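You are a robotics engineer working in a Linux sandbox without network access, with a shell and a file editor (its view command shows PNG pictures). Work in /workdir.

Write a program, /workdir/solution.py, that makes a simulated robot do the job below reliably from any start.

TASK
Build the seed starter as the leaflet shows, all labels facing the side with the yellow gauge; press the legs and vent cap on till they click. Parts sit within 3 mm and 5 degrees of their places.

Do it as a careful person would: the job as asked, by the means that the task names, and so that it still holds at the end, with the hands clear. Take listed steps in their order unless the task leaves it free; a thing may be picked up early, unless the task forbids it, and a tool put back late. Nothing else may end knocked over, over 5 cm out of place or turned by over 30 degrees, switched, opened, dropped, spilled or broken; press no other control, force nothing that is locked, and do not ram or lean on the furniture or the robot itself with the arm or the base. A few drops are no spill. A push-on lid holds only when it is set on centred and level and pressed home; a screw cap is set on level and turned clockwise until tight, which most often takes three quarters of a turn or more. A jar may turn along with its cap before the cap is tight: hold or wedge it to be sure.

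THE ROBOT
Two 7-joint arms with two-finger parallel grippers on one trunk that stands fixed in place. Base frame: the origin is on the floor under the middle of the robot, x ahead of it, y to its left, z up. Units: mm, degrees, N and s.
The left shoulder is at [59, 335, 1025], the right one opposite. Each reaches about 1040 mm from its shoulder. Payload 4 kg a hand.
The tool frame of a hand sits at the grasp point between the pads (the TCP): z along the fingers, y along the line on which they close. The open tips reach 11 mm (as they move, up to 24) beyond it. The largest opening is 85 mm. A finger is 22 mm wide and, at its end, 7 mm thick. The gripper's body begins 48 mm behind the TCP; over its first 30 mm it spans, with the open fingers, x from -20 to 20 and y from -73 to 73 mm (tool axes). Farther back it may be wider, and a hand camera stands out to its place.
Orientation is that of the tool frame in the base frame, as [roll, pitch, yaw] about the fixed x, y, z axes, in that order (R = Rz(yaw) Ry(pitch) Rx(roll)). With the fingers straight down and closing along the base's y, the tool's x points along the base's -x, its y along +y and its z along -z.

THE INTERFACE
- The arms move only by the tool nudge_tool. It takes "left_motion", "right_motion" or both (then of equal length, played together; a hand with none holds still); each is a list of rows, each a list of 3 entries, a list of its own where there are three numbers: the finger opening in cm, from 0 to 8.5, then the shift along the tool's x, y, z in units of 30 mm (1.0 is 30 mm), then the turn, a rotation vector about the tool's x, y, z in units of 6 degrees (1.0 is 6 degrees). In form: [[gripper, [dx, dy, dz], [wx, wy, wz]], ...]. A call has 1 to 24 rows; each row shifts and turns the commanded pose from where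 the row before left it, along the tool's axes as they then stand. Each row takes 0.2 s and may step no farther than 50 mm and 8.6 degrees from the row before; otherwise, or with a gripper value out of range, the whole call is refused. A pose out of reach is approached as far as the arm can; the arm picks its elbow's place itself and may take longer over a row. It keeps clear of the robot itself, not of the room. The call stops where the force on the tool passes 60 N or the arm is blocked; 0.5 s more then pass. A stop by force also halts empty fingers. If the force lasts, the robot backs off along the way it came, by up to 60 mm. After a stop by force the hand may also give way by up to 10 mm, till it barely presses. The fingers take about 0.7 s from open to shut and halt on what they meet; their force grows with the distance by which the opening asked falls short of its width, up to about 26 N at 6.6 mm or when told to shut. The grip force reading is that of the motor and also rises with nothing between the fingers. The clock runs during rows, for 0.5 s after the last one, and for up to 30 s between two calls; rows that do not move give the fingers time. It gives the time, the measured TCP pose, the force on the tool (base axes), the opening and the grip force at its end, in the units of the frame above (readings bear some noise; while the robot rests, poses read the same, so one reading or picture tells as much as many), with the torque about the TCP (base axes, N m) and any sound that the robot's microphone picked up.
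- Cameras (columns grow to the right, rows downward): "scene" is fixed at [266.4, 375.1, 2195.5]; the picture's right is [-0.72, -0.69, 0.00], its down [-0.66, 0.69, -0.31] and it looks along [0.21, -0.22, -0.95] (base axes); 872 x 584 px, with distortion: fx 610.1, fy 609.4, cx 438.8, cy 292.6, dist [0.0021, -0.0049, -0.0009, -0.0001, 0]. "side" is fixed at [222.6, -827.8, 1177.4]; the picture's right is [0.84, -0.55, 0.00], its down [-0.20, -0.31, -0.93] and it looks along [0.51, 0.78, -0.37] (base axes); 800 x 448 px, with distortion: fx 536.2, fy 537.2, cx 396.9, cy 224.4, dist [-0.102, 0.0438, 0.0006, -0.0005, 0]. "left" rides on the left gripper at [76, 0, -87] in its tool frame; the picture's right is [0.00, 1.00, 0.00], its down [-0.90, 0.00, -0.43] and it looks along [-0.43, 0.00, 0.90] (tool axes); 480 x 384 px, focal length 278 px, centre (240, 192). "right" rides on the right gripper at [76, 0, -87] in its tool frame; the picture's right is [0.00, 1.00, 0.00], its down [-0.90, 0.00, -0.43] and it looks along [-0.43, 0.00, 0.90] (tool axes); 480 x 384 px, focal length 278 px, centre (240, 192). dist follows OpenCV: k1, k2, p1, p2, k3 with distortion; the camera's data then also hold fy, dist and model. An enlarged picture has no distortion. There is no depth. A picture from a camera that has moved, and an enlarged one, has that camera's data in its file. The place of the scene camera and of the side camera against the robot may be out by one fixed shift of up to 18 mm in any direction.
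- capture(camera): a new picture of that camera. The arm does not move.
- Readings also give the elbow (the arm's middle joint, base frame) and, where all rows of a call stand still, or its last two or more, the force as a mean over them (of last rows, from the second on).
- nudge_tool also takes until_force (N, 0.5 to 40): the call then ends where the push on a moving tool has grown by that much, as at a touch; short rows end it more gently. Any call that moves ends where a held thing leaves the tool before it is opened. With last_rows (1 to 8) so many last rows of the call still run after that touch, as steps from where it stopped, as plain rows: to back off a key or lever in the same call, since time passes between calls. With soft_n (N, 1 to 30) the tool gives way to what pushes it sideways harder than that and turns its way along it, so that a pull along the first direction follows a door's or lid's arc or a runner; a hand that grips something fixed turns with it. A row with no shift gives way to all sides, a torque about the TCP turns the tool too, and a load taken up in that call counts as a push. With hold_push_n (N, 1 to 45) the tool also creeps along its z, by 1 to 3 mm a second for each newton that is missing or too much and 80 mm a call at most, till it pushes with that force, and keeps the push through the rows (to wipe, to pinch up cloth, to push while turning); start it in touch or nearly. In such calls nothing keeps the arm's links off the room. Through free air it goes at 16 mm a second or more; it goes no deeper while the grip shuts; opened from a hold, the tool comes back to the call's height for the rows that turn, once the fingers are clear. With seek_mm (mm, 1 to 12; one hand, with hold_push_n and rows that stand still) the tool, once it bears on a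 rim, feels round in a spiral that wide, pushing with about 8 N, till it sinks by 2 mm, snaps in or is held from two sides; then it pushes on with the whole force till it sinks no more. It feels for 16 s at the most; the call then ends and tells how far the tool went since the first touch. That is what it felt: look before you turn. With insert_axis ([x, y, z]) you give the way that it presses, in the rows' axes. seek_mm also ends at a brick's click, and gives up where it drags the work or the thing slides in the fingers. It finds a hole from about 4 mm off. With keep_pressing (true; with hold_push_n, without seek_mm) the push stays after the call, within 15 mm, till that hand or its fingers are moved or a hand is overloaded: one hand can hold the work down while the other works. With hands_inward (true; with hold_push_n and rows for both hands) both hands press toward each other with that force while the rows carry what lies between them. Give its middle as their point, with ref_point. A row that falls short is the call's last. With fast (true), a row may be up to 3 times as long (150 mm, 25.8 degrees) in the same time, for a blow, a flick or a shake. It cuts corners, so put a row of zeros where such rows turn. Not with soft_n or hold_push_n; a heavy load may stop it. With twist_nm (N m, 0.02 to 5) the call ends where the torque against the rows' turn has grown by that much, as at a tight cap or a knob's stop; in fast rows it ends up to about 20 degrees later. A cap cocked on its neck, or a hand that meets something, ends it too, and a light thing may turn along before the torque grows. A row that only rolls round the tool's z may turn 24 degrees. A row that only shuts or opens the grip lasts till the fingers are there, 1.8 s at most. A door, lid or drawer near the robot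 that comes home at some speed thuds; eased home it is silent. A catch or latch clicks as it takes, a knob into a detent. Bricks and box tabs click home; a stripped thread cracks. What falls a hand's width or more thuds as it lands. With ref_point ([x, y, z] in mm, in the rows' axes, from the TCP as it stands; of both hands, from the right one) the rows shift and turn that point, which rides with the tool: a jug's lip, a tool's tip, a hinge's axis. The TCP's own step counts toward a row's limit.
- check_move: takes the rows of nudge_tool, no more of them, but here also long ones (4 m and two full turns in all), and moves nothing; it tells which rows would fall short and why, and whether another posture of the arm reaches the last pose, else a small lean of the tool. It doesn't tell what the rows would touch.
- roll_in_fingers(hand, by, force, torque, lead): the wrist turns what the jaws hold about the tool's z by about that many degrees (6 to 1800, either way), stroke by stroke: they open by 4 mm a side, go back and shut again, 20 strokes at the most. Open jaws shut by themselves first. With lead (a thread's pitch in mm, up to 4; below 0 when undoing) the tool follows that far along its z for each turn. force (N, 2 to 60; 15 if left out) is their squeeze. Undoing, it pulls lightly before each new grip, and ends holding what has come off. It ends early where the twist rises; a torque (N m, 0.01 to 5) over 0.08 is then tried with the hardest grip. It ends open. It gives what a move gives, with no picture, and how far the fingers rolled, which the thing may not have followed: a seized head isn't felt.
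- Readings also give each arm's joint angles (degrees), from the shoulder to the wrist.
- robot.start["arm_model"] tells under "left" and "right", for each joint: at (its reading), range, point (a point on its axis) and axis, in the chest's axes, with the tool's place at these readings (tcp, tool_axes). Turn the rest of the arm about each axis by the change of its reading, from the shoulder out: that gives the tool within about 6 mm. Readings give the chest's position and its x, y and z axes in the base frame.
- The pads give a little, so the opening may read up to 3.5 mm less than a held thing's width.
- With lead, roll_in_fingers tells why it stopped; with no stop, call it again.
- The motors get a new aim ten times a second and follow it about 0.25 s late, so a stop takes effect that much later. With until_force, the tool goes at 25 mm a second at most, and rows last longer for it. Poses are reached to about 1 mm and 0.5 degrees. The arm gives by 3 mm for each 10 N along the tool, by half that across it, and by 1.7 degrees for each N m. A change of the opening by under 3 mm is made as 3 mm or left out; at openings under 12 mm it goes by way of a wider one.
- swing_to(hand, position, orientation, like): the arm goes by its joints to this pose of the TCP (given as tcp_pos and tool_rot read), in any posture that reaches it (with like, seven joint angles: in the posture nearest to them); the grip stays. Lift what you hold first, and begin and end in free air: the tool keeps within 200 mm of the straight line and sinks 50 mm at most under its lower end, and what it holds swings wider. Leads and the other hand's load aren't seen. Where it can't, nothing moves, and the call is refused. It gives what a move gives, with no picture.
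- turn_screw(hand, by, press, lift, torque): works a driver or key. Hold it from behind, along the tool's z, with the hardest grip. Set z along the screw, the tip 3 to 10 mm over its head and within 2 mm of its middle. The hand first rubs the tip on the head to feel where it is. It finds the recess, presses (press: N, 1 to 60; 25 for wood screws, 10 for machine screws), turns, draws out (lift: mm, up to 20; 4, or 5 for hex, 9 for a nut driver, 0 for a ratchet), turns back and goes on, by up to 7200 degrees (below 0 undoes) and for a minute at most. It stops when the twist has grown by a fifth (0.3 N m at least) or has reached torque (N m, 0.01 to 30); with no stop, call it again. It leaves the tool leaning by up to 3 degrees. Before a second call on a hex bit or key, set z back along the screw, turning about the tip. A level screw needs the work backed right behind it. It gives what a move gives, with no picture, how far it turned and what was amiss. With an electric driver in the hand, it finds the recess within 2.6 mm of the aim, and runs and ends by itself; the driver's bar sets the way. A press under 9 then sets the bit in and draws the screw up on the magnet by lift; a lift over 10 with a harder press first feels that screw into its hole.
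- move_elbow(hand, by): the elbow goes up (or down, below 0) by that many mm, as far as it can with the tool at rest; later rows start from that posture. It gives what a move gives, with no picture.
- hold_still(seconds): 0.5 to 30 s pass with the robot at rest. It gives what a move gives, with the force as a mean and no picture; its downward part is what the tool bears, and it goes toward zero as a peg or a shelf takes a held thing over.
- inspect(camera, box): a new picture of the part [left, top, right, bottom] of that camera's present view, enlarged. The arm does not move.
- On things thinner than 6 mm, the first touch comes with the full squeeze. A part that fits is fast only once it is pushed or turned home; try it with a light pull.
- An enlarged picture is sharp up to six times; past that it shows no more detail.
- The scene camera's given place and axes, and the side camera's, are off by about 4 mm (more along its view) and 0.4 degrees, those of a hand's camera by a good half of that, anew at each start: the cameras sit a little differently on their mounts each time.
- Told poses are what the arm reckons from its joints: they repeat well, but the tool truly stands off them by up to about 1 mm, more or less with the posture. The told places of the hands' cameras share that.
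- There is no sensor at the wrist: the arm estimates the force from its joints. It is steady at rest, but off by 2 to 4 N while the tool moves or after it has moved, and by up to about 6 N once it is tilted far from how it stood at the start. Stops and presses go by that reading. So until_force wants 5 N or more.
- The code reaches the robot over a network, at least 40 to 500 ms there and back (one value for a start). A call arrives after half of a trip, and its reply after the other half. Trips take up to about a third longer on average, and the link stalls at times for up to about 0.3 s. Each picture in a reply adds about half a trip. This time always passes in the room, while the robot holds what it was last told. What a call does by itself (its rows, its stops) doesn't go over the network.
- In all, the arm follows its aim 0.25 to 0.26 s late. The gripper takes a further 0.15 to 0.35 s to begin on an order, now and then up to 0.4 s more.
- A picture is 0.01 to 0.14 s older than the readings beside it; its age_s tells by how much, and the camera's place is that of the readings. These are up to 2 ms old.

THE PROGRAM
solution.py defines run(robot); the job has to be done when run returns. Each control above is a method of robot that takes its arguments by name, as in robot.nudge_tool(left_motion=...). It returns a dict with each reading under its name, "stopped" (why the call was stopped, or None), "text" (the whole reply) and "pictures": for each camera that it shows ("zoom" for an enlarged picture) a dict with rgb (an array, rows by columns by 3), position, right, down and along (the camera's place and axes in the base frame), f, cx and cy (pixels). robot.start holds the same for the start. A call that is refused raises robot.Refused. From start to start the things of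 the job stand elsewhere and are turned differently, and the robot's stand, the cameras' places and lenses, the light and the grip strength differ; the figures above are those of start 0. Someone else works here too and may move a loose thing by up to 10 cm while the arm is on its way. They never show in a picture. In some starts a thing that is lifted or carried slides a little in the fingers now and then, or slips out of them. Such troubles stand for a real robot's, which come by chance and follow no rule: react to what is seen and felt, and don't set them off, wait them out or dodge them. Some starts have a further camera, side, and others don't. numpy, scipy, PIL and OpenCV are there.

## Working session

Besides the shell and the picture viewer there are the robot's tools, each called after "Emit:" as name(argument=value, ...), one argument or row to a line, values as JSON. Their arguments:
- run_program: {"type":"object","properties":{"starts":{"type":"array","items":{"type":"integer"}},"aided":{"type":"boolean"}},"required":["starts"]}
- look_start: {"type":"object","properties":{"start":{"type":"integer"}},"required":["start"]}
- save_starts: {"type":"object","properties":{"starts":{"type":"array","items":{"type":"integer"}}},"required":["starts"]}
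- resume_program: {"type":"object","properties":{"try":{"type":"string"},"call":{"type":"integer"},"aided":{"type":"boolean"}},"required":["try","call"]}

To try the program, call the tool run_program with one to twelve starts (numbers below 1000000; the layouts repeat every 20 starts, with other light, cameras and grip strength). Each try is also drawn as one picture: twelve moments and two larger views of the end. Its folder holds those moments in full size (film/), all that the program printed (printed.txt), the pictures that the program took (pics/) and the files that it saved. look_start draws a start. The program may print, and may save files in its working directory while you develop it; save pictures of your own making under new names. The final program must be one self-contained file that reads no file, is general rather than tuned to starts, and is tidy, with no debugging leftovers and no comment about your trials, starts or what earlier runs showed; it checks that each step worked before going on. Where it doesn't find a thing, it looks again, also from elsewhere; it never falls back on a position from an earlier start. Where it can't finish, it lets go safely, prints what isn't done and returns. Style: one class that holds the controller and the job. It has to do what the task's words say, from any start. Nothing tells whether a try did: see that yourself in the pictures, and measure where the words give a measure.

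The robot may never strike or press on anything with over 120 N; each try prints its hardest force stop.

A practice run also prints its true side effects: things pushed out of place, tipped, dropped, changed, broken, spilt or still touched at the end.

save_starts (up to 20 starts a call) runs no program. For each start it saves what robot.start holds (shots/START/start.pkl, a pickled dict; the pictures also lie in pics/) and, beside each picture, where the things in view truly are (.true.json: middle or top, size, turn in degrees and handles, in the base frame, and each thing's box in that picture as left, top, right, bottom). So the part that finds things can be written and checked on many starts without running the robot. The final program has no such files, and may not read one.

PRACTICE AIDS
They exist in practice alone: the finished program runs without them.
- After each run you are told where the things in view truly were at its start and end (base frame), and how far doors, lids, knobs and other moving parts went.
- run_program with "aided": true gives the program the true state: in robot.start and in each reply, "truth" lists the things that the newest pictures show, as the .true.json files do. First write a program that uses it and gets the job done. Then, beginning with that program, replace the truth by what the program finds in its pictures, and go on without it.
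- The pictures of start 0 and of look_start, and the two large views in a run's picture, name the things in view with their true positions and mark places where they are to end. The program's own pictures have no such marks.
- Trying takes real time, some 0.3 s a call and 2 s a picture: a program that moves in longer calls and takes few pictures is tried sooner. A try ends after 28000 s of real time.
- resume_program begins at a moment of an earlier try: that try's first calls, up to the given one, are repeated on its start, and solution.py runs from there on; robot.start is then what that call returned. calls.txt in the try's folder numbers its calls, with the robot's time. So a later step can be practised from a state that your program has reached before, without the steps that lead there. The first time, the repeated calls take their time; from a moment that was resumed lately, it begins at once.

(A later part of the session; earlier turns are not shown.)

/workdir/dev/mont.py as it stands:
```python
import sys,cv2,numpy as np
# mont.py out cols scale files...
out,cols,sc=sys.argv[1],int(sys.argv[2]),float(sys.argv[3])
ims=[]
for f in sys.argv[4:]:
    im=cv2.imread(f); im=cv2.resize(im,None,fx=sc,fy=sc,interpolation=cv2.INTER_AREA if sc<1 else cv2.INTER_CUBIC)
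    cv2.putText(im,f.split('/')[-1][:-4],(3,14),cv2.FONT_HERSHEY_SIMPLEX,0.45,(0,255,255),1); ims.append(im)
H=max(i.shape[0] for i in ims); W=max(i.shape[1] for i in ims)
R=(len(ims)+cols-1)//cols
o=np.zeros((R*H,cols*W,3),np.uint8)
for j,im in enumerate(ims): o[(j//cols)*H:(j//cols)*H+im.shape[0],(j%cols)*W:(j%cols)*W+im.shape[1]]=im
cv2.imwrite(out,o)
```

Emit:
run_program(
  starts=[60,61,62,63,66,69,70,72,73,75,76,77],
  aided=false,
)

```text
start 60: the program ran to its end; ended at 1178 s after 594 calls; force stops 0; side effects: none; picture: runs/030_start60/film.png
truly, at the start (base frame, mm): pot deck middle [852.0, -336.0, 758.0], turned -76.0 degrees; sown pot middle [555.0, 393.0, 770.0], turned -117.0 degrees; sown pot middle [623.0, 282.0, 770.0], turned -137.0 degrees; sown pot middle [557.0, 174.0, 770.0], turned 71.0 degrees; sown pot middle [609.0, 546.0, 770.0], turned 13.0 degrees; sown pot middle [882.0, 163.0, 770.0], turned -60.0 degrees; sown pot middle [553.0, 16.0, 770.0], turned -151.0 degrees; red pot label middle [635.0, -314.0, 786.0], turned -94.0 degrees; yellow pot label middle [644.0, -200.0, 786.0], turned -94.0 degrees; blue pot label middle [638.0, -276.0, 786.0], turned -94.0 degrees; red pot label middle [641.0, -238.0, 786.0], turned -94.0 degrees; yellow pot label middle [633.0, -352.0, 786.0], turned -94.0 degrees; blue pot label middle [630.0, -390.0, 786.0], turned -94.0 degrees; humidity dome middle [911.0, 409.0, 794.0], turned 16.0 degrees; deck leg middle [694.0, -224.0, 748.0], turned 94.0 degrees; deck leg middle [557.0, -69.0, 748.0], turned 34.0 degrees
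truly, at the end (base frame, mm): pot deck middle [716.0, 20.0, 791.0], turned -90.0 degrees; sown pot middle [680.0, 20.0, 774.0], turned 90.0 degrees; sown pot middle [680.0, 80.0, 774.0], turned -90.0 degrees; sown pot middle [752.0, -40.0, 774.0], turned 90.0 degrees; sown pot middle [680.0, -40.0, 774.0], turned -90.0 degrees; sown pot middle [752.0, 20.0, 774.0], turned -90.0 degrees; sown pot middle [752.0, 80.0, 774.0], turned -90.0 degrees; red pot label middle [680.0, 80.0, 812.0], turned -90.0 degrees; yellow pot label middle [752.0, 19.0, 812.0], turned -90.0 degrees; blue pot label middle [751.0, -40.0, 812.0], turned -90.0 degrees; red pot label middle [751.0, 79.0, 812.0], turned -90.0 degrees; yellow pot label middle [680.0, 20.0, 812.0], turned -90.0 degrees; blue pot label middle [680.0, -40.0, 812.0], turned -90.0 degrees; humidity dome middle [717.0, 19.0, 845.0], turned -90.0 degrees; deck leg middle [766.0, 122.0, 769.0], turned -1.0 degrees; deck leg middle [766.0, -82.0, 769.0], turned -1.0 degrees

start 61: the program ran to its end; ended at 1055 s after 534 calls; force stops 0; side effects: none; picture: runs/030_start61/film.png
truly, at the start (base frame, mm): pot deck middle [735.0, -441.0, 760.0], turned 91.0 degrees; sown pot middle [475.0, 158.0, 770.0], turned 88.0 degrees; sown pot middle [582.0, 444.0, 770.0], turned 90.0 degrees; sown pot middle [569.0, 203.0, 770.0], turned -1.0 degrees; sown pot middle [462.0, 319.0, 770.0], turned -11.0 degrees; sown pot middle [543.0, 315.0, 770.0], turned -102.0 degrees; sown pot middle [775.0, 68.0, 770.0], turned 97.0 degrees; red pot label middle [571.0, -405.0, 786.0], turned -96.0 degrees; yellow pot label middle [583.0, -292.0, 786.0], turned -96.0 degrees; blue pot label middle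 [575.0, -367.0, 786.0], turned -96.0 degrees; red pot label middle [579.0, -329.0, 786.0], turned -96.0 degrees; yellow pot label middle [567.0, -443.0, 786.0], turned -96.0 degrees; blue pot label middle [563.0, -481.0, 786.0], turned -96.0 degrees; humidity dome middle [801.0, 295.0, 794.0], turned -151.0 degrees; deck leg middle [490.0, -462.0, 748.0], turned -79.0 degrees; deck leg middle [528.0, -230.0, 748.0], turned -22.0 degrees
truly, at the end (base frame, mm): pot deck middle [615.0, -31.0, 791.0], turned -90.0 degrees; sown pot middle [650.0, -91.0, 774.0], turned 90.0 degrees; sown pot middle [578.0, -91.0, 774.0], turned -90.0 degrees; sown pot middle [651.0, -31.0, 774.0], turned -90.0 degrees; sown pot middle [579.0, -31.0, 774.0], turned -90.0 degrees; sown pot middle [579.0, 29.0, 774.0], turned 90.0 degrees; sown pot middle [651.0, 29.0, 774.0], turned 90.0 degrees; red pot label middle [579.0, 30.0, 812.0], turned -90.0 degrees; yellow pot label middle [651.0, -31.0, 812.0], turned -90.0 degrees; blue pot label middle [650.0, -91.0, 812.0], turned -90.0 degrees; red pot label middle [651.0, 29.0, 812.0], turned -90.0 degrees; yellow pot label middle [579.0, -30.0, 812.0], turned -90.0 degrees; blue pot label middle [579.0, -91.0, 812.0], turned -90.0 degrees; humidity dome middle [614.0, -30.0, 845.0], turned 90.0 degrees; deck leg middle [565.0, 71.0, 769.0], turned 1.0 degrees; deck leg middle [666.0, -133.0, 769.0], turned -1.0 degrees

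start 62: the program ran to its end; ended at 948 s after 513 calls; force stops 0; side effects: none; picture: runs/030_start62/film.png
truly, at the start (base frame, mm): pot deck middle [581.0, -190.0, 760.0], turned -88.0 degrees; sown pot middle [337.0, 255.0, 770.0], turned -81.0 degrees; sown pot middle [682.0, 314.0, 770.0], turned 70.0 degrees; sown pot middle [433.0, 470.0, 770.0], turned -47.0 degrees; sown pot middle [482.0, 615.0, 770.0], turned 106.0 degrees; sown pot middle [351.0, 483.0, 770.0], turned -80.0 degrees; sown pot middle [457.0, 345.0, 770.0], turned 72.0 degrees; red pot label middle [444.0, -186.0, 786.0], turned -94.0 degrees; yellow pot label middle [453.0, -72.0, 786.0], turned -94.0 degrees; blue pot label middle [447.0, -148.0, 786.0], turned -94.0 degrees; red pot label middle [450.0, -110.0, 786.0], turned -94.0 degrees; yellow pot label middle [442.0, -223.0, 786.0], turned -94.0 degrees; blue pot label middle [439.0, -261.0, 786.0], turned -94.0 degrees; humidity dome middle [669.0, 500.0, 794.0], turned -153.0 degrees; deck leg middle [321.0, -183.0, 748.0], turned 65.0 degrees; deck leg middle [308.0, 81.0, 748.0], turned -107.0 degrees
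truly, at the end (base frame, mm): pot deck middle [514.0, 121.0, 791.0], turned -90.0 degrees; sown pot middle [550.0, 60.0, 774.0], turned -90.0 degrees; sown pot middle [550.0, 181.0, 774.0], turned 90.0 degrees; sown pot middle [478.0, 181.0, 774.0], turned -90.0 degrees; sown pot middle [478.0, 60.0, 774.0], turned -90.0 degrees; sown pot middle [479.0, 121.0, 774.0], turned 90.0 degrees; sown pot middle [550.0, 120.0, 774.0], turned -90.0 degrees; red pot label middle [478.0, 182.0, 812.0], turned -90.0 degrees; yellow pot label middle [550.0, 119.0, 812.0], turned -90.0 degrees; blue pot label middle [550.0, 60.0, 812.0], turned -90.0 degrees; red pot label middle [550.0, 180.0, 812.0], turned -90.0 degrees; yellow pot label middle [478.0, 120.0, 812.0], turned -90.0 degrees; blue pot label middle [479.0, 60.0, 812.0], turned -90.0 degrees; humidity dome middle [516.0, 120.0, 845.0], turned 90.0 degrees; deck leg middle [465.0, 19.0, 769.0], turned 30.0 degrees; deck leg middle [565.0, 223.0, 769.0], turned 16.0 degrees

start 63: the program ran to its end; ended at 1219 s after 614 calls; force stops 0; side effects: none; picture: runs/030_start63/film.png
truly, at the start (base frame, mm): pot deck middle [759.0, -267.0, 760.0], turned 79.0 degrees; sown pot middle [576.0, 563.0, 770.0], turned -131.0 degrees; sown pot middle [520.0, 278.0, 770.0], turned 39.0 degrees; sown pot middle [861.0, 200.0, 770.0], turned 106.0 degrees; sown pot middle [673.0, 280.0, 770.0], turned -126.0 degrees; sown pot middle [682.0, 385.0, 770.0], turned -70.0 degrees; sown pot middle [512.0, 365.0, 770.0], turned 67.0 degrees; red pot label middle [596.0, -261.0, 786.0], turned -90.0 degrees; yellow pot label middle [596.0, -147.0, 786.0], turned -90.0 degrees; blue pot label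 middle [596.0, -223.0, 786.0], turned -90.0 degrees; red pot label middle [596.0, -185.0, 786.0], turned -90.0 degrees; yellow pot label middle [596.0, -299.0, 786.0], turned -90.0 degrees; blue pot label middle [596.0, -337.0, 786.0], turned -90.0 degrees; humidity dome middle [871.0, 411.0, 794.0], turned -106.0 degrees; deck leg middle [681.0, -428.0, 748.0], turned -177.0 degrees; deck leg middle [504.0, 28.0, 748.0], turned -108.0 degrees
truly, at the end (base frame, mm): pot deck middle [665.0, 69.0, 791.0], turned 90.0 degrees; sown pot middle [629.0, 69.0, 774.0], turned 90.0 degrees; sown pot middle [701.0, 69.0, 774.0], turned -90.0 degrees; sown pot middle [629.0, 9.0, 774.0], turned 90.0 degrees; sown pot middle [700.0, 129.0, 774.0], turned 90.0 degrees; sown pot middle [701.0, 9.0, 774.0], turned -90.0 degrees; sown pot middle [629.0, 129.0, 774.0], turned 90.0 degrees; red pot label middle [629.0, 129.0, 812.0], turned -90.0 degrees; yellow pot label middle [701.0, 69.0, 812.0], turned -90.0 degrees; blue pot label middle [701.0, 10.0, 812.0], turned -90.0 degrees; red pot label middle [700.0, 129.0, 812.0], turned -90.0 degrees; yellow pot label middle [629.0, 70.0, 812.0], turned -89.0 degrees; blue pot label middle [629.0, 9.0, 812.0], turned -90.0 degrees; humidity dome middle [665.0, 68.0, 845.0], turned -90.0 degrees; deck leg middle [616.0, -33.0, 769.0], turned -122.0 degrees; deck leg middle [715.0, 171.0, 769.0], turned 31.0 degrees

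start 66: the program ran to its end; ended at 1078 s after 555 calls; force stops 0; side effects: none; picture: runs/030_start66/film.png
truly, at the start (base frame, mm): pot deck middle [692.0, -242.0, 760.0], turned -90.0 degrees; sown pot middle [482.0, 594.0, 770.0], turned 158.0 degrees; sown pot middle [449.0, 463.0, 770.0], turned 79.0 degrees; sown pot middle [437.0, 282.0, 770.0], turned -25.0 degrees; sown pot middle [523.0, 316.0, 770.0], turned -46.0 degrees; sown pot middle [558.0, 470.0, 770.0], turned 107.0 degrees; sown pot middle [451.0, 184.0, 770.0], turned 145.0 degrees; red pot label middle [546.0, -217.0, 786.0], turned -90.0 degrees; yellow pot label middle [546.0, -103.0, 786.0], turned -90.0 degrees; blue pot label middle [546.0, -179.0, 786.0], turned -90.0 degrees; red pot label middle [546.0, -141.0, 786.0], turned -90.0 degrees; yellow pot label middle [546.0, -255.0, 786.0], turned -90.0 degrees; blue pot label middle [547.0, -293.0, 786.0], turned -90.0 degrees; humidity dome middle [762.0, 440.0, 794.0], turned -59.0 degrees; deck leg middle [684.0, -442.0, 748.0], turned 122.0 degrees; deck leg middle [427.0, -152.0, 748.0], turned -98.0 degrees
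truly, at the end (base frame, mm): pot deck middle [615.0, 71.0, 791.0], turned -90.0 degrees; sown pot middle [579.0, 10.0, 774.0], turned 90.0 degrees; sown pot middle [579.0, 70.0, 774.0], turned -90.0 degrees; sown pot middle [651.0, 10.0, 774.0], turned -90.0 degrees; sown pot middle [651.0, 70.0, 774.0], turned -90.0 degrees; sown pot middle [579.0, 130.0, 774.0], turned 90.0 degrees; sown pot middle [651.0, 130.0, 774.0], turned 90.0 degrees; red pot label middle [579.0, 131.0, 812.0], turned -90.0 degrees; yellow pot label middle [650.0, 70.0, 812.0], turned -90.0 degrees; blue pot label middle [652.0, 11.0, 812.0], turned -90.0 degrees; red pot label middle [651.0, 130.0, 812.0], turned -90.0 degrees; yellow pot label middle [579.0, 71.0, 812.0], turned -90.0 degrees; blue pot label middle [580.0, 11.0, 812.0], turned -90.0 degrees; humidity dome middle [616.0, 71.0, 845.0], turned -90.0 degrees; deck leg middle [565.0, 172.0, 769.0], turned -1.0 degrees; deck leg middle [665.0, 172.0, 769.0], turned 1.0 degrees

start 69: the program ran to its end; ended at 1035 s after 531 calls; force stops 0; side effects: none; picture: runs/030_start69/film.png
truly, at the start (base frame, mm): pot deck middle [630.0, -303.0, 760.0], turned -99.0 degrees; sown pot middle [537.0, 517.0, 770.0], turned -154.0 degrees; sown pot middle [356.0, 191.0, 770.0], turned 49.0 degrees; sown pot middle [477.0, 227.0, 770.0], turned 79.0 degrees; sown pot middle [419.0, 419.0, 770.0], turned 130.0 degrees; sown pot middle [375.0, 542.0, 770.0], turned -34.0 degrees; sown pot middle [453.0, 309.0, 770.0], turned 100.0 degrees; red pot label middle [445.0, -316.0, 786.0], turned -97.0 degrees; yellow pot label middle [459.0, -203.0, 786.0], turned -97.0 degrees; blue pot label middle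 [450.0, -279.0, 786.0], turned -97.0 degrees; red pot label middle [455.0, -241.0, 786.0], turned -97.0 degrees; yellow pot label middle [440.0, -354.0, 786.0], turned -97.0 degrees; blue pot label middle [435.0, -392.0, 786.0], turned -97.0 degrees; humidity dome middle [773.0, 373.0, 794.0], turned 40.0 degrees; deck leg middle [344.0, -4.0, 748.0], turned 135.0 degrees; deck leg middle [696.0, -112.0, 748.0], turned -57.0 degrees
truly, at the end (base frame, mm): pot deck middle [514.0, 18.0, 791.0], turned -90.0 degrees; sown pot middle [477.0, 18.0, 774.0], turned 90.0 degrees; sown pot middle [549.0, 18.0, 774.0], turned 90.0 degrees; sown pot middle [549.0, 78.0, 774.0], turned 90.0 degrees; sown pot middle [477.0, 78.0, 774.0], turned 90.0 degrees; sown pot middle [477.0, -42.0, 774.0], turned -90.0 degrees; sown pot middle [549.0, -42.0, 774.0], turned 90.0 degrees; red pot label middle [477.0, 78.0, 812.0], turned -89.0 degrees; yellow pot label middle [550.0, 19.0, 812.0], turned -90.0 degrees; blue pot label middle [549.0, -41.0, 812.0], turned -90.0 degrees; red pot label middle [549.0, 79.0, 812.0], turned -90.0 degrees; yellow pot label middle [477.0, 18.0, 812.0], turned -90.0 degrees; blue pot label middle [478.0, -42.0, 812.0], turned -90.0 degrees; humidity dome middle [515.0, 20.0, 845.0], turned 90.0 degrees; deck leg middle [564.0, 120.0, 769.0], turned 1.0 degrees; deck leg middle [564.0, -84.0, 769.0], turned -121.0 degrees

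start 70: the program ran to its end; ended at 1315 s after 572 calls; force stops 0; side effects: none; picture: runs/030_start70/film.png
truly, at the start (base frame, mm): pot deck middle [751.0, -347.0, 756.0], turned -25.0 degrees; sown pot middle [410.0, 427.0, 770.0], turned -72.0 degrees; sown pot middle [547.0, 345.0, 770.0], turned -137.0 degrees; sown pot middle [396.0, 81.0, 770.0], turned 173.0 degrees; sown pot middle [526.0, 496.0, 770.0], turned 57.0 degrees; sown pot middle [420.0, 225.0, 770.0], turned 25.0 degrees; sown pot middle [512.0, 217.0, 770.0], turned -93.0 degrees; red pot label middle [497.0, -357.0, 786.0], turned -88.0 degrees; yellow pot label middle [492.0, -243.0, 786.0], turned -88.0 degrees; blue pot label middle [495.0, -319.0, 786.0], turned -88.0 degrees; red pot label middle [494.0, -281.0, 786.0], turned -88.0 degrees; yellow pot label middle [498.0, -395.0, 786.0], turned -88.0 degrees; blue pot label middle [500.0, -433.0, 786.0], turned -88.0 degrees; humidity dome middle [731.0, 382.0, 794.0], turned -171.0 degrees; deck leg middle [403.0, 9.0, 748.0], turned -75.0 degrees; deck leg middle [475.0, -163.0, 748.0], turned -145.0 degrees
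truly, at the end (base frame, mm): pot deck middle [566.0, 20.0, 791.0], turned 90.0 degrees; sown pot middle [529.0, 21.0, 774.0], turned -90.0 degrees; sown pot middle [529.0, 80.0, 774.0], turned 90.0 degrees; sown pot middle [601.0, 20.0, 774.0], turned 90.0 degrees; sown pot middle [528.0, -40.0, 774.0], turned -90.0 degrees; sown pot middle [600.0, -40.0, 774.0], turned -90.0 degrees; sown pot middle [601.0, 80.0, 774.0], turned -90.0 degrees; red pot label middle [530.0, 81.0, 812.0], turned -90.0 degrees; yellow pot label middle [601.0, 20.0, 812.0], turned -90.0 degrees; blue pot label middle [601.0, -41.0, 812.0], turned -91.0 degrees; red pot label middle [601.0, 81.0, 812.0], turned -90.0 degrees; yellow pot label middle [529.0, 22.0, 812.0], turned -91.0 degrees; blue pot label middle [528.0, -39.0, 812.0], turned -91.0 degrees; humidity dome middle [567.0, 19.0, 845.0], turned 90.0 degrees; deck leg middle [616.0, 122.0, 769.0], turned -2.0 degrees; deck leg middle [514.0, -81.0, 769.0], turned 15.0 degrees

start 72: the program ran to its end; ended at 969 s after 519 calls; force stops 0; side effects: none; picture: runs/030_start72/film.png
truly, at the start (base frame, mm): pot deck middle [862.0, -175.0, 760.0], turned -86.0 degrees; sown pot middle [556.0, 519.0, 770.0], turned 129.0 degrees; sown pot middle [555.0, 432.0, 770.0], turned -82.0 degrees; sown pot middle [562.0, 300.0, 770.0], turned -28.0 degrees; sown pot middle [642.0, 532.0, 770.0], turned -110.0 degrees; sown pot middle [644.0, 443.0, 770.0], turned -55.0 degrees; sown pot middle [658.0, 352.0, 770.0], turned -84.0 degrees; red pot label middle [642.0, -169.0, 786.0], turned -98.0 degrees; yellow pot label middle [657.0, -56.0, 786.0], turned -98.0 degrees; blue pot label middle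 [647.0, -132.0, 786.0], turned -98.0 degrees; red pot label middle [652.0, -94.0, 786.0], turned -98.0 degrees; yellow pot label middle [636.0, -207.0, 786.0], turned -98.0 degrees; blue pot label middle [631.0, -245.0, 786.0], turned -98.0 degrees; humidity dome middle [784.0, 476.0, 794.0], turned -91.0 degrees; deck leg middle [733.0, -388.0, 748.0], turned -19.0 degrees; deck leg middle [542.0, -61.0, 748.0], turned -40.0 degrees
truly, at the end (base frame, mm): pot deck middle [716.0, 121.0, 791.0], turned -90.0 degrees; sown pot middle [680.0, 121.0, 774.0], turned 90.0 degrees; sown pot middle [680.0, 180.0, 774.0], turned -90.0 degrees; sown pot middle [751.0, 120.0, 774.0], turned 90.0 degrees; sown pot middle [680.0, 61.0, 774.0], turned 90.0 degrees; sown pot middle [752.0, 60.0, 774.0], turned -90.0 degrees; sown pot middle [752.0, 180.0, 774.0], turned -90.0 degrees; red pot label middle [680.0, 181.0, 812.0], turned -90.0 degrees; yellow pot label middle [751.0, 120.0, 812.0], turned -90.0 degrees; blue pot label middle [752.0, 60.0, 812.0], turned -90.0 degrees; red pot label middle [752.0, 180.0, 812.0], turned -90.0 degrees; yellow pot label middle [680.0, 120.0, 812.0], turned -90.0 degrees; blue pot label middle [680.0, 62.0, 812.0], turned -90.0 degrees; humidity dome middle [717.0, 120.0, 845.0], turned -90.0 degrees; deck leg middle [666.0, 222.0, 769.0], turned -1.0 degrees; deck leg middle [766.0, 222.0, 769.0], turned -1.0 degrees

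start 73: the program ran to its end; ended at 1129 s after 553 calls; force stops 0; side effects: none; picture: runs/030_start73/film.png
truly, at the start (base frame, mm): pot deck middle [872.0, -328.0, 760.0], turned -41.0 degrees; sown pot middle [633.0, 467.0, 770.0], turned 4.0 degrees; sown pot middle [547.0, 368.0, 770.0], turned -91.0 degrees; sown pot middle [646.0, 281.0, 770.0], turned 19.0 degrees; sown pot middle [772.0, 292.0, 770.0], turned -167.0 degrees; sown pot middle [561.0, 558.0, 770.0], turned 42.0 degrees; sown pot middle [563.0, 149.0, 770.0], turned -63.0 degrees; red pot label middle [644.0, -274.0, 786.0], turned -89.0 degrees; yellow pot label middle [642.0, -160.0, 786.0], turned -89.0 degrees; blue pot label middle [643.0, -236.0, 786.0], turned -89.0 degrees; red pot label middle [642.0, -198.0, 786.0], turned -89.0 degrees; yellow pot label middle [645.0, -312.0, 786.0], turned -89.0 degrees; blue pot label middle [646.0, -350.0, 786.0], turned -89.0 degrees; humidity dome middle [837.0, 462.0, 794.0], turned 91.0 degrees; deck leg middle [544.0, -90.0, 748.0], turned 118.0 degrees; deck leg middle [544.0, 59.0, 748.0], turned -159.0 degrees
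truly, at the end (base frame, mm): pot deck middle [716.0, 68.0, 791.0], turned 90.0 degrees; sown pot middle [680.0, 69.0, 774.0], turned -90.0 degrees; sown pot middle [680.0, 129.0, 774.0], turned 90.0 degrees; sown pot middle [751.0, 129.0, 774.0], turned 90.0 degrees; sown pot middle [752.0, 9.0, 774.0], turned 90.0 degrees; sown pot middle [680.0, 9.0, 774.0], turned -90.0 degrees; sown pot middle [752.0, 69.0, 774.0], turned -90.0 degrees; red pot label middle [680.0, 129.0, 812.0], turned -90.0 degrees; yellow pot label middle [751.0, 69.0, 812.0], turned -90.0 degrees; blue pot label middle [752.0, 8.0, 812.0], turned -90.0 degrees; red pot label middle [752.0, 129.0, 812.0], turned -90.0 degrees; yellow pot label middle [680.0, 68.0, 812.0], turned -91.0 degrees; blue pot label middle [680.0, 9.0, 812.0], turned -90.0 degrees; humidity dome middle [718.0, 68.0, 845.0], turned 90.0 degrees; deck leg middle [766.0, -33.0, 769.0], turned -1.0 degrees; deck leg middle [666.0, -33.0, 769.0], turned 119.0 degrees

start 75: the program ran to its end; ended at 1180 s after 578 calls; force stops 0; side effects: none; picture: runs/030_start75/film.png
truly, at the start (base frame, mm): pot deck middle [817.0, -300.0, 759.0], turned 48.0 degrees; sown pot middle [706.0, 454.0, 770.0], turned -96.0 degrees; sown pot middle [557.0, 134.0, 770.0], turned -91.0 degrees; sown pot middle [563.0, 385.0, 770.0], turned -94.0 degrees; sown pot middle [675.0, 549.0, 770.0], turned -38.0 degrees; sown pot middle [686.0, 343.0, 770.0], turned 141.0 degrees; sown pot middle [635.0, 261.0, 770.0], turned -19.0 degrees; red pot label middle [646.0, -261.0, 786.0], turned -90.0 degrees; yellow pot label middle [646.0, -147.0, 786.0], turned -90.0 degrees; blue pot label middle [646.0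, -223.0, 786.0], turned -90.0 degrees; red pot label middle [646.0, -185.0, 786.0], turned -90.0 degrees; yellow pot label middle [646.0, -299.0, 786.0], turned -90.0 degrees; blue pot label middle [646.0, -337.0, 786.0], turned -90.0 degrees; humidity dome middle [862.0, 374.0, 794.0], turned -83.0 degrees; deck leg middle [547.0, 23.0, 748.0], turned 61.0 degrees; deck leg middle [899.0, -73.0, 748.0], turned -43.0 degrees
truly, at the end (base frame, mm): pot deck middle [718.0, 69.0, 791.0], turned 90.0 degrees; sown pot middle [682.0, 68.0, 774.0], turned 90.0 degrees; sown pot middle [754.0, 68.0, 774.0], turned -90.0 degrees; sown pot middle [681.0, 128.0, 774.0], turned 90.0 degrees; sown pot middle [682.0, 8.0, 774.0], turned -90.0 degrees; sown pot middle [754.0, 8.0, 774.0], turned 90.0 degrees; sown pot middle [754.0, 128.0, 774.0], turned -90.0 degrees; red pot label middle [681.0, 128.0, 812.0], turned -90.0 degrees; yellow pot label middle [754.0, 68.0, 812.0], turned -90.0 degrees; blue pot label middle [754.0, 8.0, 812.0], turned -90.0 degrees; red pot label middle [754.0, 128.0, 812.0], turned -90.0 degrees; yellow pot label middle [682.0, 68.0, 812.0], turned -90.0 degrees; blue pot label middle [682.0, 8.0, 812.0], turned -90.0 degrees; humidity dome middle [718.0, 68.0, 845.0], turned -90.0 degrees; deck leg middle [767.0, -33.0, 769.0], turned -1.0 degrees; deck leg middle [666.0, -33.0, 769.0], turned 131.0 degrees

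start 76: the program ran to its end; ended at 1161 s after 606 calls; force stops 0; side effects: none; picture: runs/030_start76/film.png
truly, at the start (base frame, mm): pot deck middle [826.0, -341.0, 760.0], turned -81.0 degrees; sown pot middle [657.0, 401.0, 770.0], turned 17.0 degrees; sown pot middle [575.0, 344.0, 770.0], turned 169.0 degrees; sown pot middle [565.0, 257.0, 770.0], turned 136.0 degrees; sown pot middle [642.0, 507.0, 770.0], turned -13.0 degrees; sown pot middle [552.0, 442.0, 770.0], turned -30.0 degrees; sown pot middle [661.0, 280.0, 770.0], turned 106.0 degrees; red pot label middle [650.0, -231.0, 786.0], turned -96.0 degrees; yellow pot label middle [662.0, -118.0, 786.0], turned -96.0 degrees; blue pot label middle [654.0, -193.0, 786.0], turned -96.0 degrees; red pot label middle [658.0, -155.0, 786.0], turned -96.0 degrees; yellow pot label middle [646.0, -269.0, 786.0], turned -96.0 degrees; blue pot label middle [642.0, -307.0, 786.0], turned -96.0 degrees; humidity dome middle [803.0, 419.0, 794.0], turned -90.0 degrees; deck leg middle [554.0, -65.0, 748.0], turned 15.0 degrees; deck leg middle [546.0, -1.0, 748.0], turned 89.0 degrees
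truly, at the end (base frame, mm): pot deck middle [716.0, 71.0, 791.0], turned -90.0 degrees; sown pot middle [680.0, 131.0, 774.0], turned -90.0 degrees; sown pot middle [751.0, 11.0, 774.0], turned 90.0 degrees; sown pot middle [751.0, 71.0, 774.0], turned 90.0 degrees; sown pot middle [679.0, 11.0, 774.0], turned -90.0 degrees; sown pot middle [679.0, 71.0, 774.0], turned -90.0 degrees; sown pot middle [751.0, 131.0, 774.0], turned 90.0 degrees; red pot label middle [679.0, 132.0, 812.0], turned -90.0 degrees; yellow pot label middle [752.0, 71.0, 812.0], turned -90.0 degrees; blue pot label middle [751.0, 10.0, 812.0], turned -90.0 degrees; red pot label middle [752.0, 132.0, 812.0], turned -90.0 degrees; yellow pot label middle [680.0, 70.0, 812.0], turned -90.0 degrees; blue pot label middle [679.0, 12.0, 812.0], turned -90.0 degrees; humidity dome middle [717.0, 71.0, 845.0], turned -90.0 degrees; deck leg middle [766.0, 173.0, 769.0], turned 1.0 degrees; deck leg middle [766.0, -31.0, 769.0], turned 0.0 degrees

start 77: the program ran to its end; ended at 1112 s after 558 calls; force stops 0; side effects: none; picture: runs/030_start77/film.png
truly, at the start (base frame, mm): pot deck middle [616.0, -300.0, 760.0], turned -78.0 degrees; sown pot middle [524.0, 521.0, 770.0], turned 95.0 degrees; sown pot middle [419.0, 299.0, 770.0], turned -150.0 degrees; sown pot middle [351.0, 107.0, 770.0], turned 101.0 degrees; sown pot middle [577.0, 239.0, 770.0], turned -80.0 degrees; sown pot middle [409.0, 215.0, 770.0], turned -149.0 degrees; sown pot middle [715.0, 62.0, 770.0], turned 92.0 degrees; red pot label middle [458.0, -321.0, 786.0], turned -83.0 degrees; yellow pot label middle [445.0, -208.0, 786.0], turned -83.0 degrees; blue pot label middle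 [454.0, -283.0, 786.0], turned -83.0 degrees; red pot label middle [449.0, -246.0, 786.0], turned -83.0 degrees; yellow pot label middle [462.0, -359.0, 786.0], turned -83.0 degrees; blue pot label middle [467.0, -397.0, 786.0], turned -83.0 degrees; humidity dome middle [698.0, 429.0, 794.0], turned -173.0 degrees; deck leg middle [366.0, -426.0, 748.0], turned -131.0 degrees; deck leg middle [665.0, -61.0, 748.0], turned 60.0 degrees
truly, at the end (base frame, mm): pot deck middle [515.0, 21.0, 791.0], turned 90.0 degrees; sown pot middle [479.0, 20.0, 774.0], turned -90.0 degrees; sown pot middle [479.0, 80.0, 774.0], turned -90.0 degrees; sown pot middle [551.0, 20.0, 774.0], turned 90.0 degrees; sown pot middle [551.0, 80.0, 774.0], turned -90.0 degrees; sown pot middle [552.0, -40.0, 774.0], turned 90.0 degrees; sown pot middle [480.0, -40.0, 774.0], turned -90.0 degrees; red pot label middle [480.0, 80.0, 812.0], turned -90.0 degrees; yellow pot label middle [551.0, 20.0, 812.0], turned -90.0 degrees; blue pot label middle [552.0, -40.0, 812.0], turned -90.0 degrees; red pot label middle [551.0, 81.0, 812.0], turned -90.0 degrees; yellow pot label middle [479.0, 21.0, 812.0], turned -90.0 degrees; blue pot label middle [480.0, -40.0, 812.0], turned -90.0 degrees; humidity dome middle [517.0, 20.0, 845.0], turned -90.0 degrees; deck leg middle [465.0, 122.0, 769.0], turned 2.0 degrees; deck leg middle [565.0, 122.0, 769.0], turned -1.0 degrees
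```

```bash
cd /workdir && for d in runs/030_*; do echo "== $d printed: $(wc -c < $d/printed.txt) $(cat $d/printed.txt | head -3)"; done; ls runs/030_start60 runs/030_start60/film; head -5 runs/030_start60/calls.txt | cut -c1-300; grep -i -c "snap\|click" runs/030_*/calls.txt
```

```text
== runs/030_start60 printed: 0 
== runs/030_start61 printed: 0 
== runs/030_start62 printed: 0 
== runs/030_start63 printed: 0 
== runs/030_start66 printed: 0 
== runs/030_start69 printed: 0 
== runs/030_start70 printed: 0 
== runs/030_start72 printed: 0 
== runs/030_start73 printed: 0 
== runs/030_start75 printed: 0 
== runs/030_start76 printed: 0 
== runs/030_start77 printed: 0 
runs/030_start60:
calls.txt
film
film.png
pics
printed.txt
solution.py

runs/030_start60/film:
00_0s.png
01_37s.png
02_77s.png
03_120s.png
04_194s.png
05_273s.png
06_428s.png
07_587s.png
08_767s.png
09_900s.png
10_1051s.png
11_1178s.png
1 1.0 s nudge_tool
2 8.2 s swing_to
3 9.4 s nudge_tool
4 17.0 s swing_to
5 17.1 s capture
runs/030_start60/calls.txt:0
runs/030_start61/calls.txt:0
runs/030_start62/calls.txt:0
runs/030_start63/calls.txt:0
runs/030_start66/calls.txt:0
runs/030_start69/calls.txt:0
runs/030_start70/calls.txt:0
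runs/030_start72/calls.txt:0
runs/030_start73/calls.txt:0
runs/030_start75/calls.txt:0
runs/030_start76/calls.txt:0
runs/030_start77/calls.txt:0
```

View /workdir/runs/030_start60/film.png

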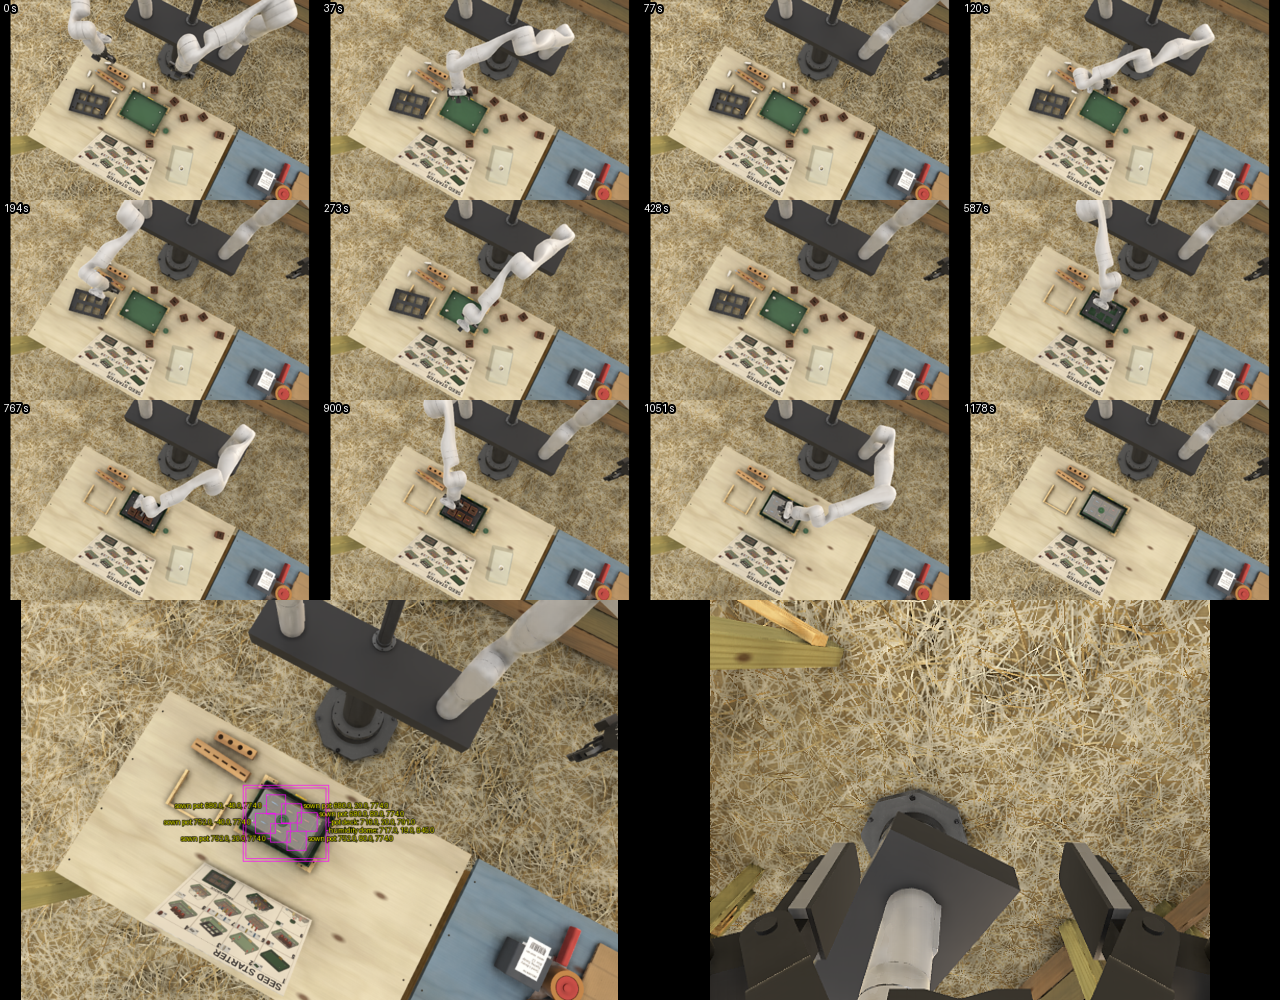

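```bash
cd /workdir && ls runs/030_start60/pics | head -20; ls runs/030_start60/pics | wc -l; cat runs/030_start60/pics/$(ls runs/030_start60/pics | grep json | tail -1); awk '{print $4}' runs/030_start60/calls.txt | sort | uniq -c; tail -40 runs/030_start60/calls.txt | tr '\n' ';'; python dev/mont.py /tmp/caps.png 4 0.65 $(for d in runs/030_*; do ls $d/pics/*.png | sort -V | tail -1; done)
```

```text
000_left.json
000_left.png
000_right.json
000_right.png
000_scene.json
000_scene.png
000_side.json
000_side.png
007_scene.json
007_scene.png
012_left.json
012_left.png
015_left.json
015_left.png
017_left.json
017_left.png
020_left.json
020_left.png
022_left.json
022_left.png
232
{"position": [749.9, 20.1, 1061.4], "right": [0.0112, -0.9999, -0.004], "down": [-0.9969, -0.0114, 0.0779], "along": [-0.078, 0.0031, -0.9969], "f": 978.1, "cx": 247.0, "cy": 59.9, "age_s": 0.095}     20 capture
     92 inspect
    462 nudge_tool
     20 swing_to
555 1101.2 s capture;556 1102.6 s inspect;557 1103.9 s nudge_tool;558 1109.3 s nudge_tool;559 1111.3 s nudge_tool;560 1116.7 s nudge_tool;561 1119.5 s nudge_tool;562 1120.9 s nudge_tool;563 1122.1 s nudge_tool;564 1123.3 s nudge_tool;565 1124.9 s nudge_tool;566 1126.0 s nudge_tool;567 1126.1 s inspect;568 1127.5 s nudge_tool;569 1132.6 s swing_to;570 1138.0 s nudge_tool;571 1141.0 s nudge_tool;572 1141.8 s nudge_tool;573 1141.9 s inspect;574 1143.3 s nudge_tool;575 1144.5 s nudge_tool;576 1146.7 s nudge_tool;577 1148.7 s nudge_tool;578 1150.4 s nudge_tool;579 1151.4 s nudge_tool;580 1156.0 s nudge_tool;581 1156.1 s inspect;582 1156.3 s inspect;583 1157.8 s nudge_tool;584 1163.2 s nudge_tool;585 1164.6 s nudge_tool;586 1165.6 s nudge_tool;587 1166.4 s nudge_tool;588 1168.6 s nudge_tool;589 1169.6 s nudge_tool;590 1170.4 s nudge_tool;591 1171.6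 s nudge_tool;592 1171.8 s inspect;593 1172.9 s nudge_tool;594 1178.3 s swing_to;
```

View /tmp/caps.png

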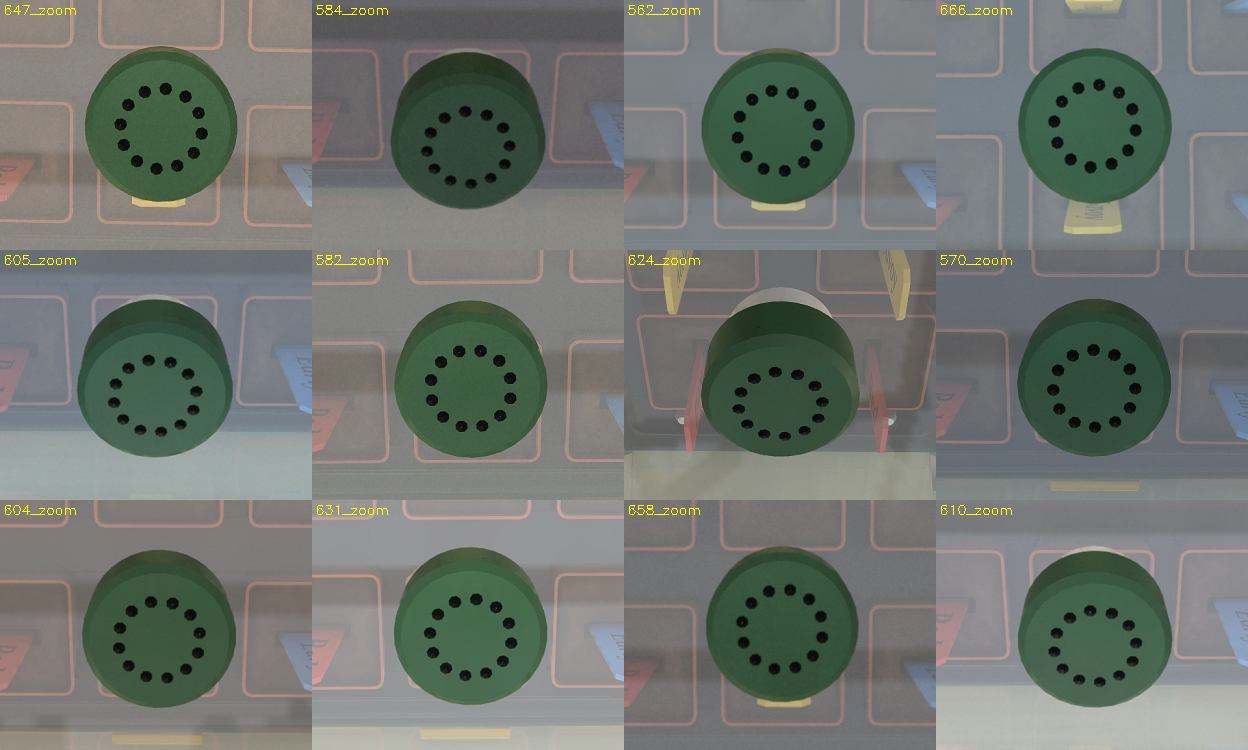

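```bash
cd /workdir && for d in runs/030_*; do echo "== $d: scene pics: $(ls $d/pics | grep scene.png | tr '\n' ' ')"; python - $d <<'E'
import sys
s=''
for l in open(sys.argv[1]+'/calls.txt'):
    p=l.split()
    s+={'nudge_tool':'.','swing_to':'S','capture':'C','inspect':'i'}.get(p[3],'?')
    if len(p)>4: s+='['+' '.join(p[4:])+']'
print(s)
E
done
```

```text
== runs/030_start60: scene pics: 000_scene.png 007_scene.png 046_scene.png 
.S.SC...C.C.C.C.C.S...C.C.C..C.C.SiCiiiiii..i.S...i.........i.......S.ii...........i.i.......i......i.........i........S.ii...........i.S...i........i......i........i.......S.ii...........i.S...i.........i......i........i........S..ii..........i.S...i.........CC........i.S...i.......ii......i.i.......ii.....i.S..i.......ii.....i.S..i........iC.......i.i........ii.......i...i.........ii......i.i.......ii.....i.i........ii......i.S...i.......ii.....i.i.........ii.....i..i.......ii......i.i.......ii.....i.S..C........Ci.........i.S...C......Ci........Ci..........i.S...i.......ii.........i.S
== runs/030_start61: scene pics: 000_scene.png 007_scene.png 051_scene.png 
.S.SC...C..C.C..C.C.S...C.C.C..C.C.SiCiiiiii.i.S...i........i........S..ii...........i.i........i........S..ii...........i.S...i........i........S.ii...........i.S...i........i........S..ii..........i.S...C.........CC......i.S..i........ii.......i.i.......iC.......i..S...i........ii.......i.S.i........ii.......i.i.........ii.......i...i.........ii.........i.S..i.......ii.....i.i.......ii.....i.i.........ii.....i..i.......ii.....i.i.......ii.....i..i.......ii.....i.S..C.........Ci.........Ci..........i.S..i........iC..........i.S
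== runs/030_start62: scene pics: 000_scene.png 007_scene.png 049_scene.png 
.S.SC...C.C.C..C.C.S...C.C.C..C.C.SiCiiii...i.S...i........i........S.ii............i.S.....i.........i.........S..ii.........i..i.........i.......S.ii.........i.i........i.......S..ii.........i.S...C.......CC.......i.S..i........iC.......i.i........ii.......i..S...i.......ii.......i.S..i........iC.......i.i..........ii.......i...i........ii.......i.i.......ii......i.i.......ii.....i..i.......ii.....i.i........ii.....i.i........ii.....i.S..i.......ii.....i.S...C........Ci.........i.S..i........ii.........i.S
== runs/030_start63: scene pics: 000_scene.png 007_scene.png 048_scene.png 543_scene.png 
.S.SC...C.C.C..C.C..S...C.C.C.C.C.SiCiiiiii...i.i..........i........S.ii...........i.S...i..........i.i..i.i........i..........S..ii...........i.S...i.........i.......S..ii............i..i.......i.....S...i........i.......S..ii..........i.S...C........CC.......i.S...i........ii....ii.......i..i........iC.......i..i.......iC.......i.i.......iC........i..i........ii........i..i.......i......i.......ii.........i.i.......ii.....i.i........ii.....i.i........ii......i..i..........i.i.i.S..i.SCiiiiii...i.S...i........ii.....i..S..i.......ii.....i.i.......ii.....i.S...C........Ci..........i.i........ii..........i.S
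== runs/030_start66: scene pics: 000_scene.png 007_scene.png 049_scene.png 411_scene.png 
.S.SC...C.C.C..C.C.S...C.C.C..C.C.SiCiiii...i.S...i.......i.........S.ii...........i.i........i........S..ii..........i.S...i........i.........S..ii..........i.S..i.........i........S..ii..........i.S...C.......CC.......i.S..i.......ii......i.i.......ii.......i..i.......ii......i..i.......ii.......i...i.........ii.......i.i.........ii.......i.i..........i.i.i.i.SCiiii..i.S...i.......ii.....i..i.......ii.....i.i.......ii.......i.i.......ii.....i.S..i.......ii......i..i.......ii.....i.S..C..........i.i.i.i..S........Ci.........i.i.......iC.........i.S
== runs/030_start69: scene pics: 000_scene.png 007_scene.png 048_scene.png 
.S.SC..C.C.C..C.C.S...C.C.C..C.C.SiCiiii..i..i.........i........S.ii...........i.S...i.......i........S..ii..........i.i........i.........S..ii..........i.S...i.......i......i........i.......S..ii..........i..C........CC........i.S...i.......ii.......i.S...i.......ii.......i.S..i.......ii.......i.i.......iC........i.i.........ii.......i..i.........ii.......i.S..i.......ii......i.i.......ii.....i.i.......ii......i.i........ii.....i.i........ii.....i.i........ii.....i.S..C.........Ci.........Ci.........C.i.......ii..........i.S
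== runs/030_start70: scene pics: 000_scene.png 007_scene.png 051_scene.png 061_scene.png 
.S.SC...C.C.C..C.C.S...C.C.C..C.C.SiCiiii.i.SCiiii...i.i.S...i.i.........i..........S...ii..........i.i.........i.......S..ii..........i.i.......i.......i........i.......S..ii.........i.S...i........i......i........i........S..ii............i..C.........CC.......i.S...i.......iC.......i.i........ii.......i..i..........i.i..i.i.......ii.......i..i........ii.......i.i.......ii.........i...i........ii.......i.S..i.......ii......i..i.......ii.....i.i........ii.....i.i........ii.....i.i........ii......i.i.......ii.....i.S...C........Ci..........i..........iC..........i.S
== runs/030_start72: scene pics: 000_scene.png 007_scene.png 051_scene.png 
.S.SC...C.C.C..C.C.S...C.C.C.C...C.SiCiiiiii...i.S...i.........i........S.ii............i..i..........i.......S..ii...........i.S...i........i..........S..ii..........i.S...i.........i........S..ii..........i.S....i.......CC........i.S..i.......ii.......i.i.......iC......i..i........ii.....i...i.......iC.......i.i.........ii........i...i.........ii.......i.i.......ii.....i.i.......ii.....i..i.......ii.....i..i........ii.....i.i........ii.....i.S..i.......ii.....i.S...C........Ci..........i.i........ii..........i.S
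== runs/030_start73: scene pics: 000_scene.png 007_scene.png 047_scene.png 
.S.SC...C.C.C..C.C.S..C.C.C..C.C.SiCiiiiii...i.S...i........i........S.ii...........i.i.......i.......S..ii...........i.i.......i......i........i.......S.ii...........i.S...i.......i......i.........i.......S.ii...........i...C.........Ci........i.S...i.......ii........i.i.......ii.......i.i........ii.....i...i........ii........i...i........ii........i..i.........ii.......i.i.......ii.....i..i........ii......i...i........ii.....i.i........ii.....i.S...i.......ii......i.i.........ii......i.S...C.......Ci........Ci...........i.i.......ii..........i.S
== runs/030_start75: scene pics: 000_scene.png 007_scene.png 053_scene.png 
.S.SC...C.C.C..C..C.S...C.C..C..C..C.SiCiiiiii..i.S...i.........i.........S.ii............i..i........i.........S.ii...........i.S...i.......i.....S...i..i.i.i.i.......i........S..ii............i..i..........i......S...i.......i........S.ii............i.i.........Ci........i.S...i..........i.i..i.i.......ii.......i.i.......ii.......i.i.......ii.....i...i........ii........i..i........ii.......i.i........ii........i.i.......ii......i..i.......ii.....i..i.......ii.....i.i........ii.....i.S..i.......ii.....i.i........ii.....i.S...C........Ci.........i.i........ii..........i.S
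== runs/030_start76: scene pics: 000_scene.png 007_scene.png 050_scene.png 
.S.SC...C.C..C..C.C.S...C.C.C..C...C.SiCiiii...i.S...i........i.........S.ii...........i..i........i.......S..ii...........i.S...i.........i........S.ii...........i.S....i.......i.....S..i.......i........S..ii............i..i........CC.......i.S...i.......ii.......i.i.........ii.......i...i.......i.....S...i........ii......i.S....i.......ii.......i.i.........ii.......i..i.........ii....ii....ii....ii....ii....ii......i.......i.......ii.......i.i.......ii......i.i.......ii......i..i.......ii.....i.i.......ii.....i.S..i.......ii......i.i.......ii.......i.S...C......Ci.........i.i.......ii..........i.S
== runs/030_start77: scene pics: 000_scene.png 007_scene.png 049_scene.png 
.S.SC...C.C.C..C.C.S...C.C.C..C.C.SiCiiii..i..i..........i........S..ii..........i.S...i.......i........S..ii.........i...i.........i.......S..ii..........i..i........i.......S..ii.........i.S..C........CC........i.S..i........iC.......i.i...........i.i.i.i........i......i.S.........ii.......i.S.i.......ii.......i.i.......iC........i..i.........ii........i.S...i.........i.....S..i.......ii.......i.S...i.......ii......i.i.......ii.....i.i.......ii.....i.i.......ii......i.i.......ii.....i.i........ii.....i.S..C.......Ci..........i..i.......iC.........i.S
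```

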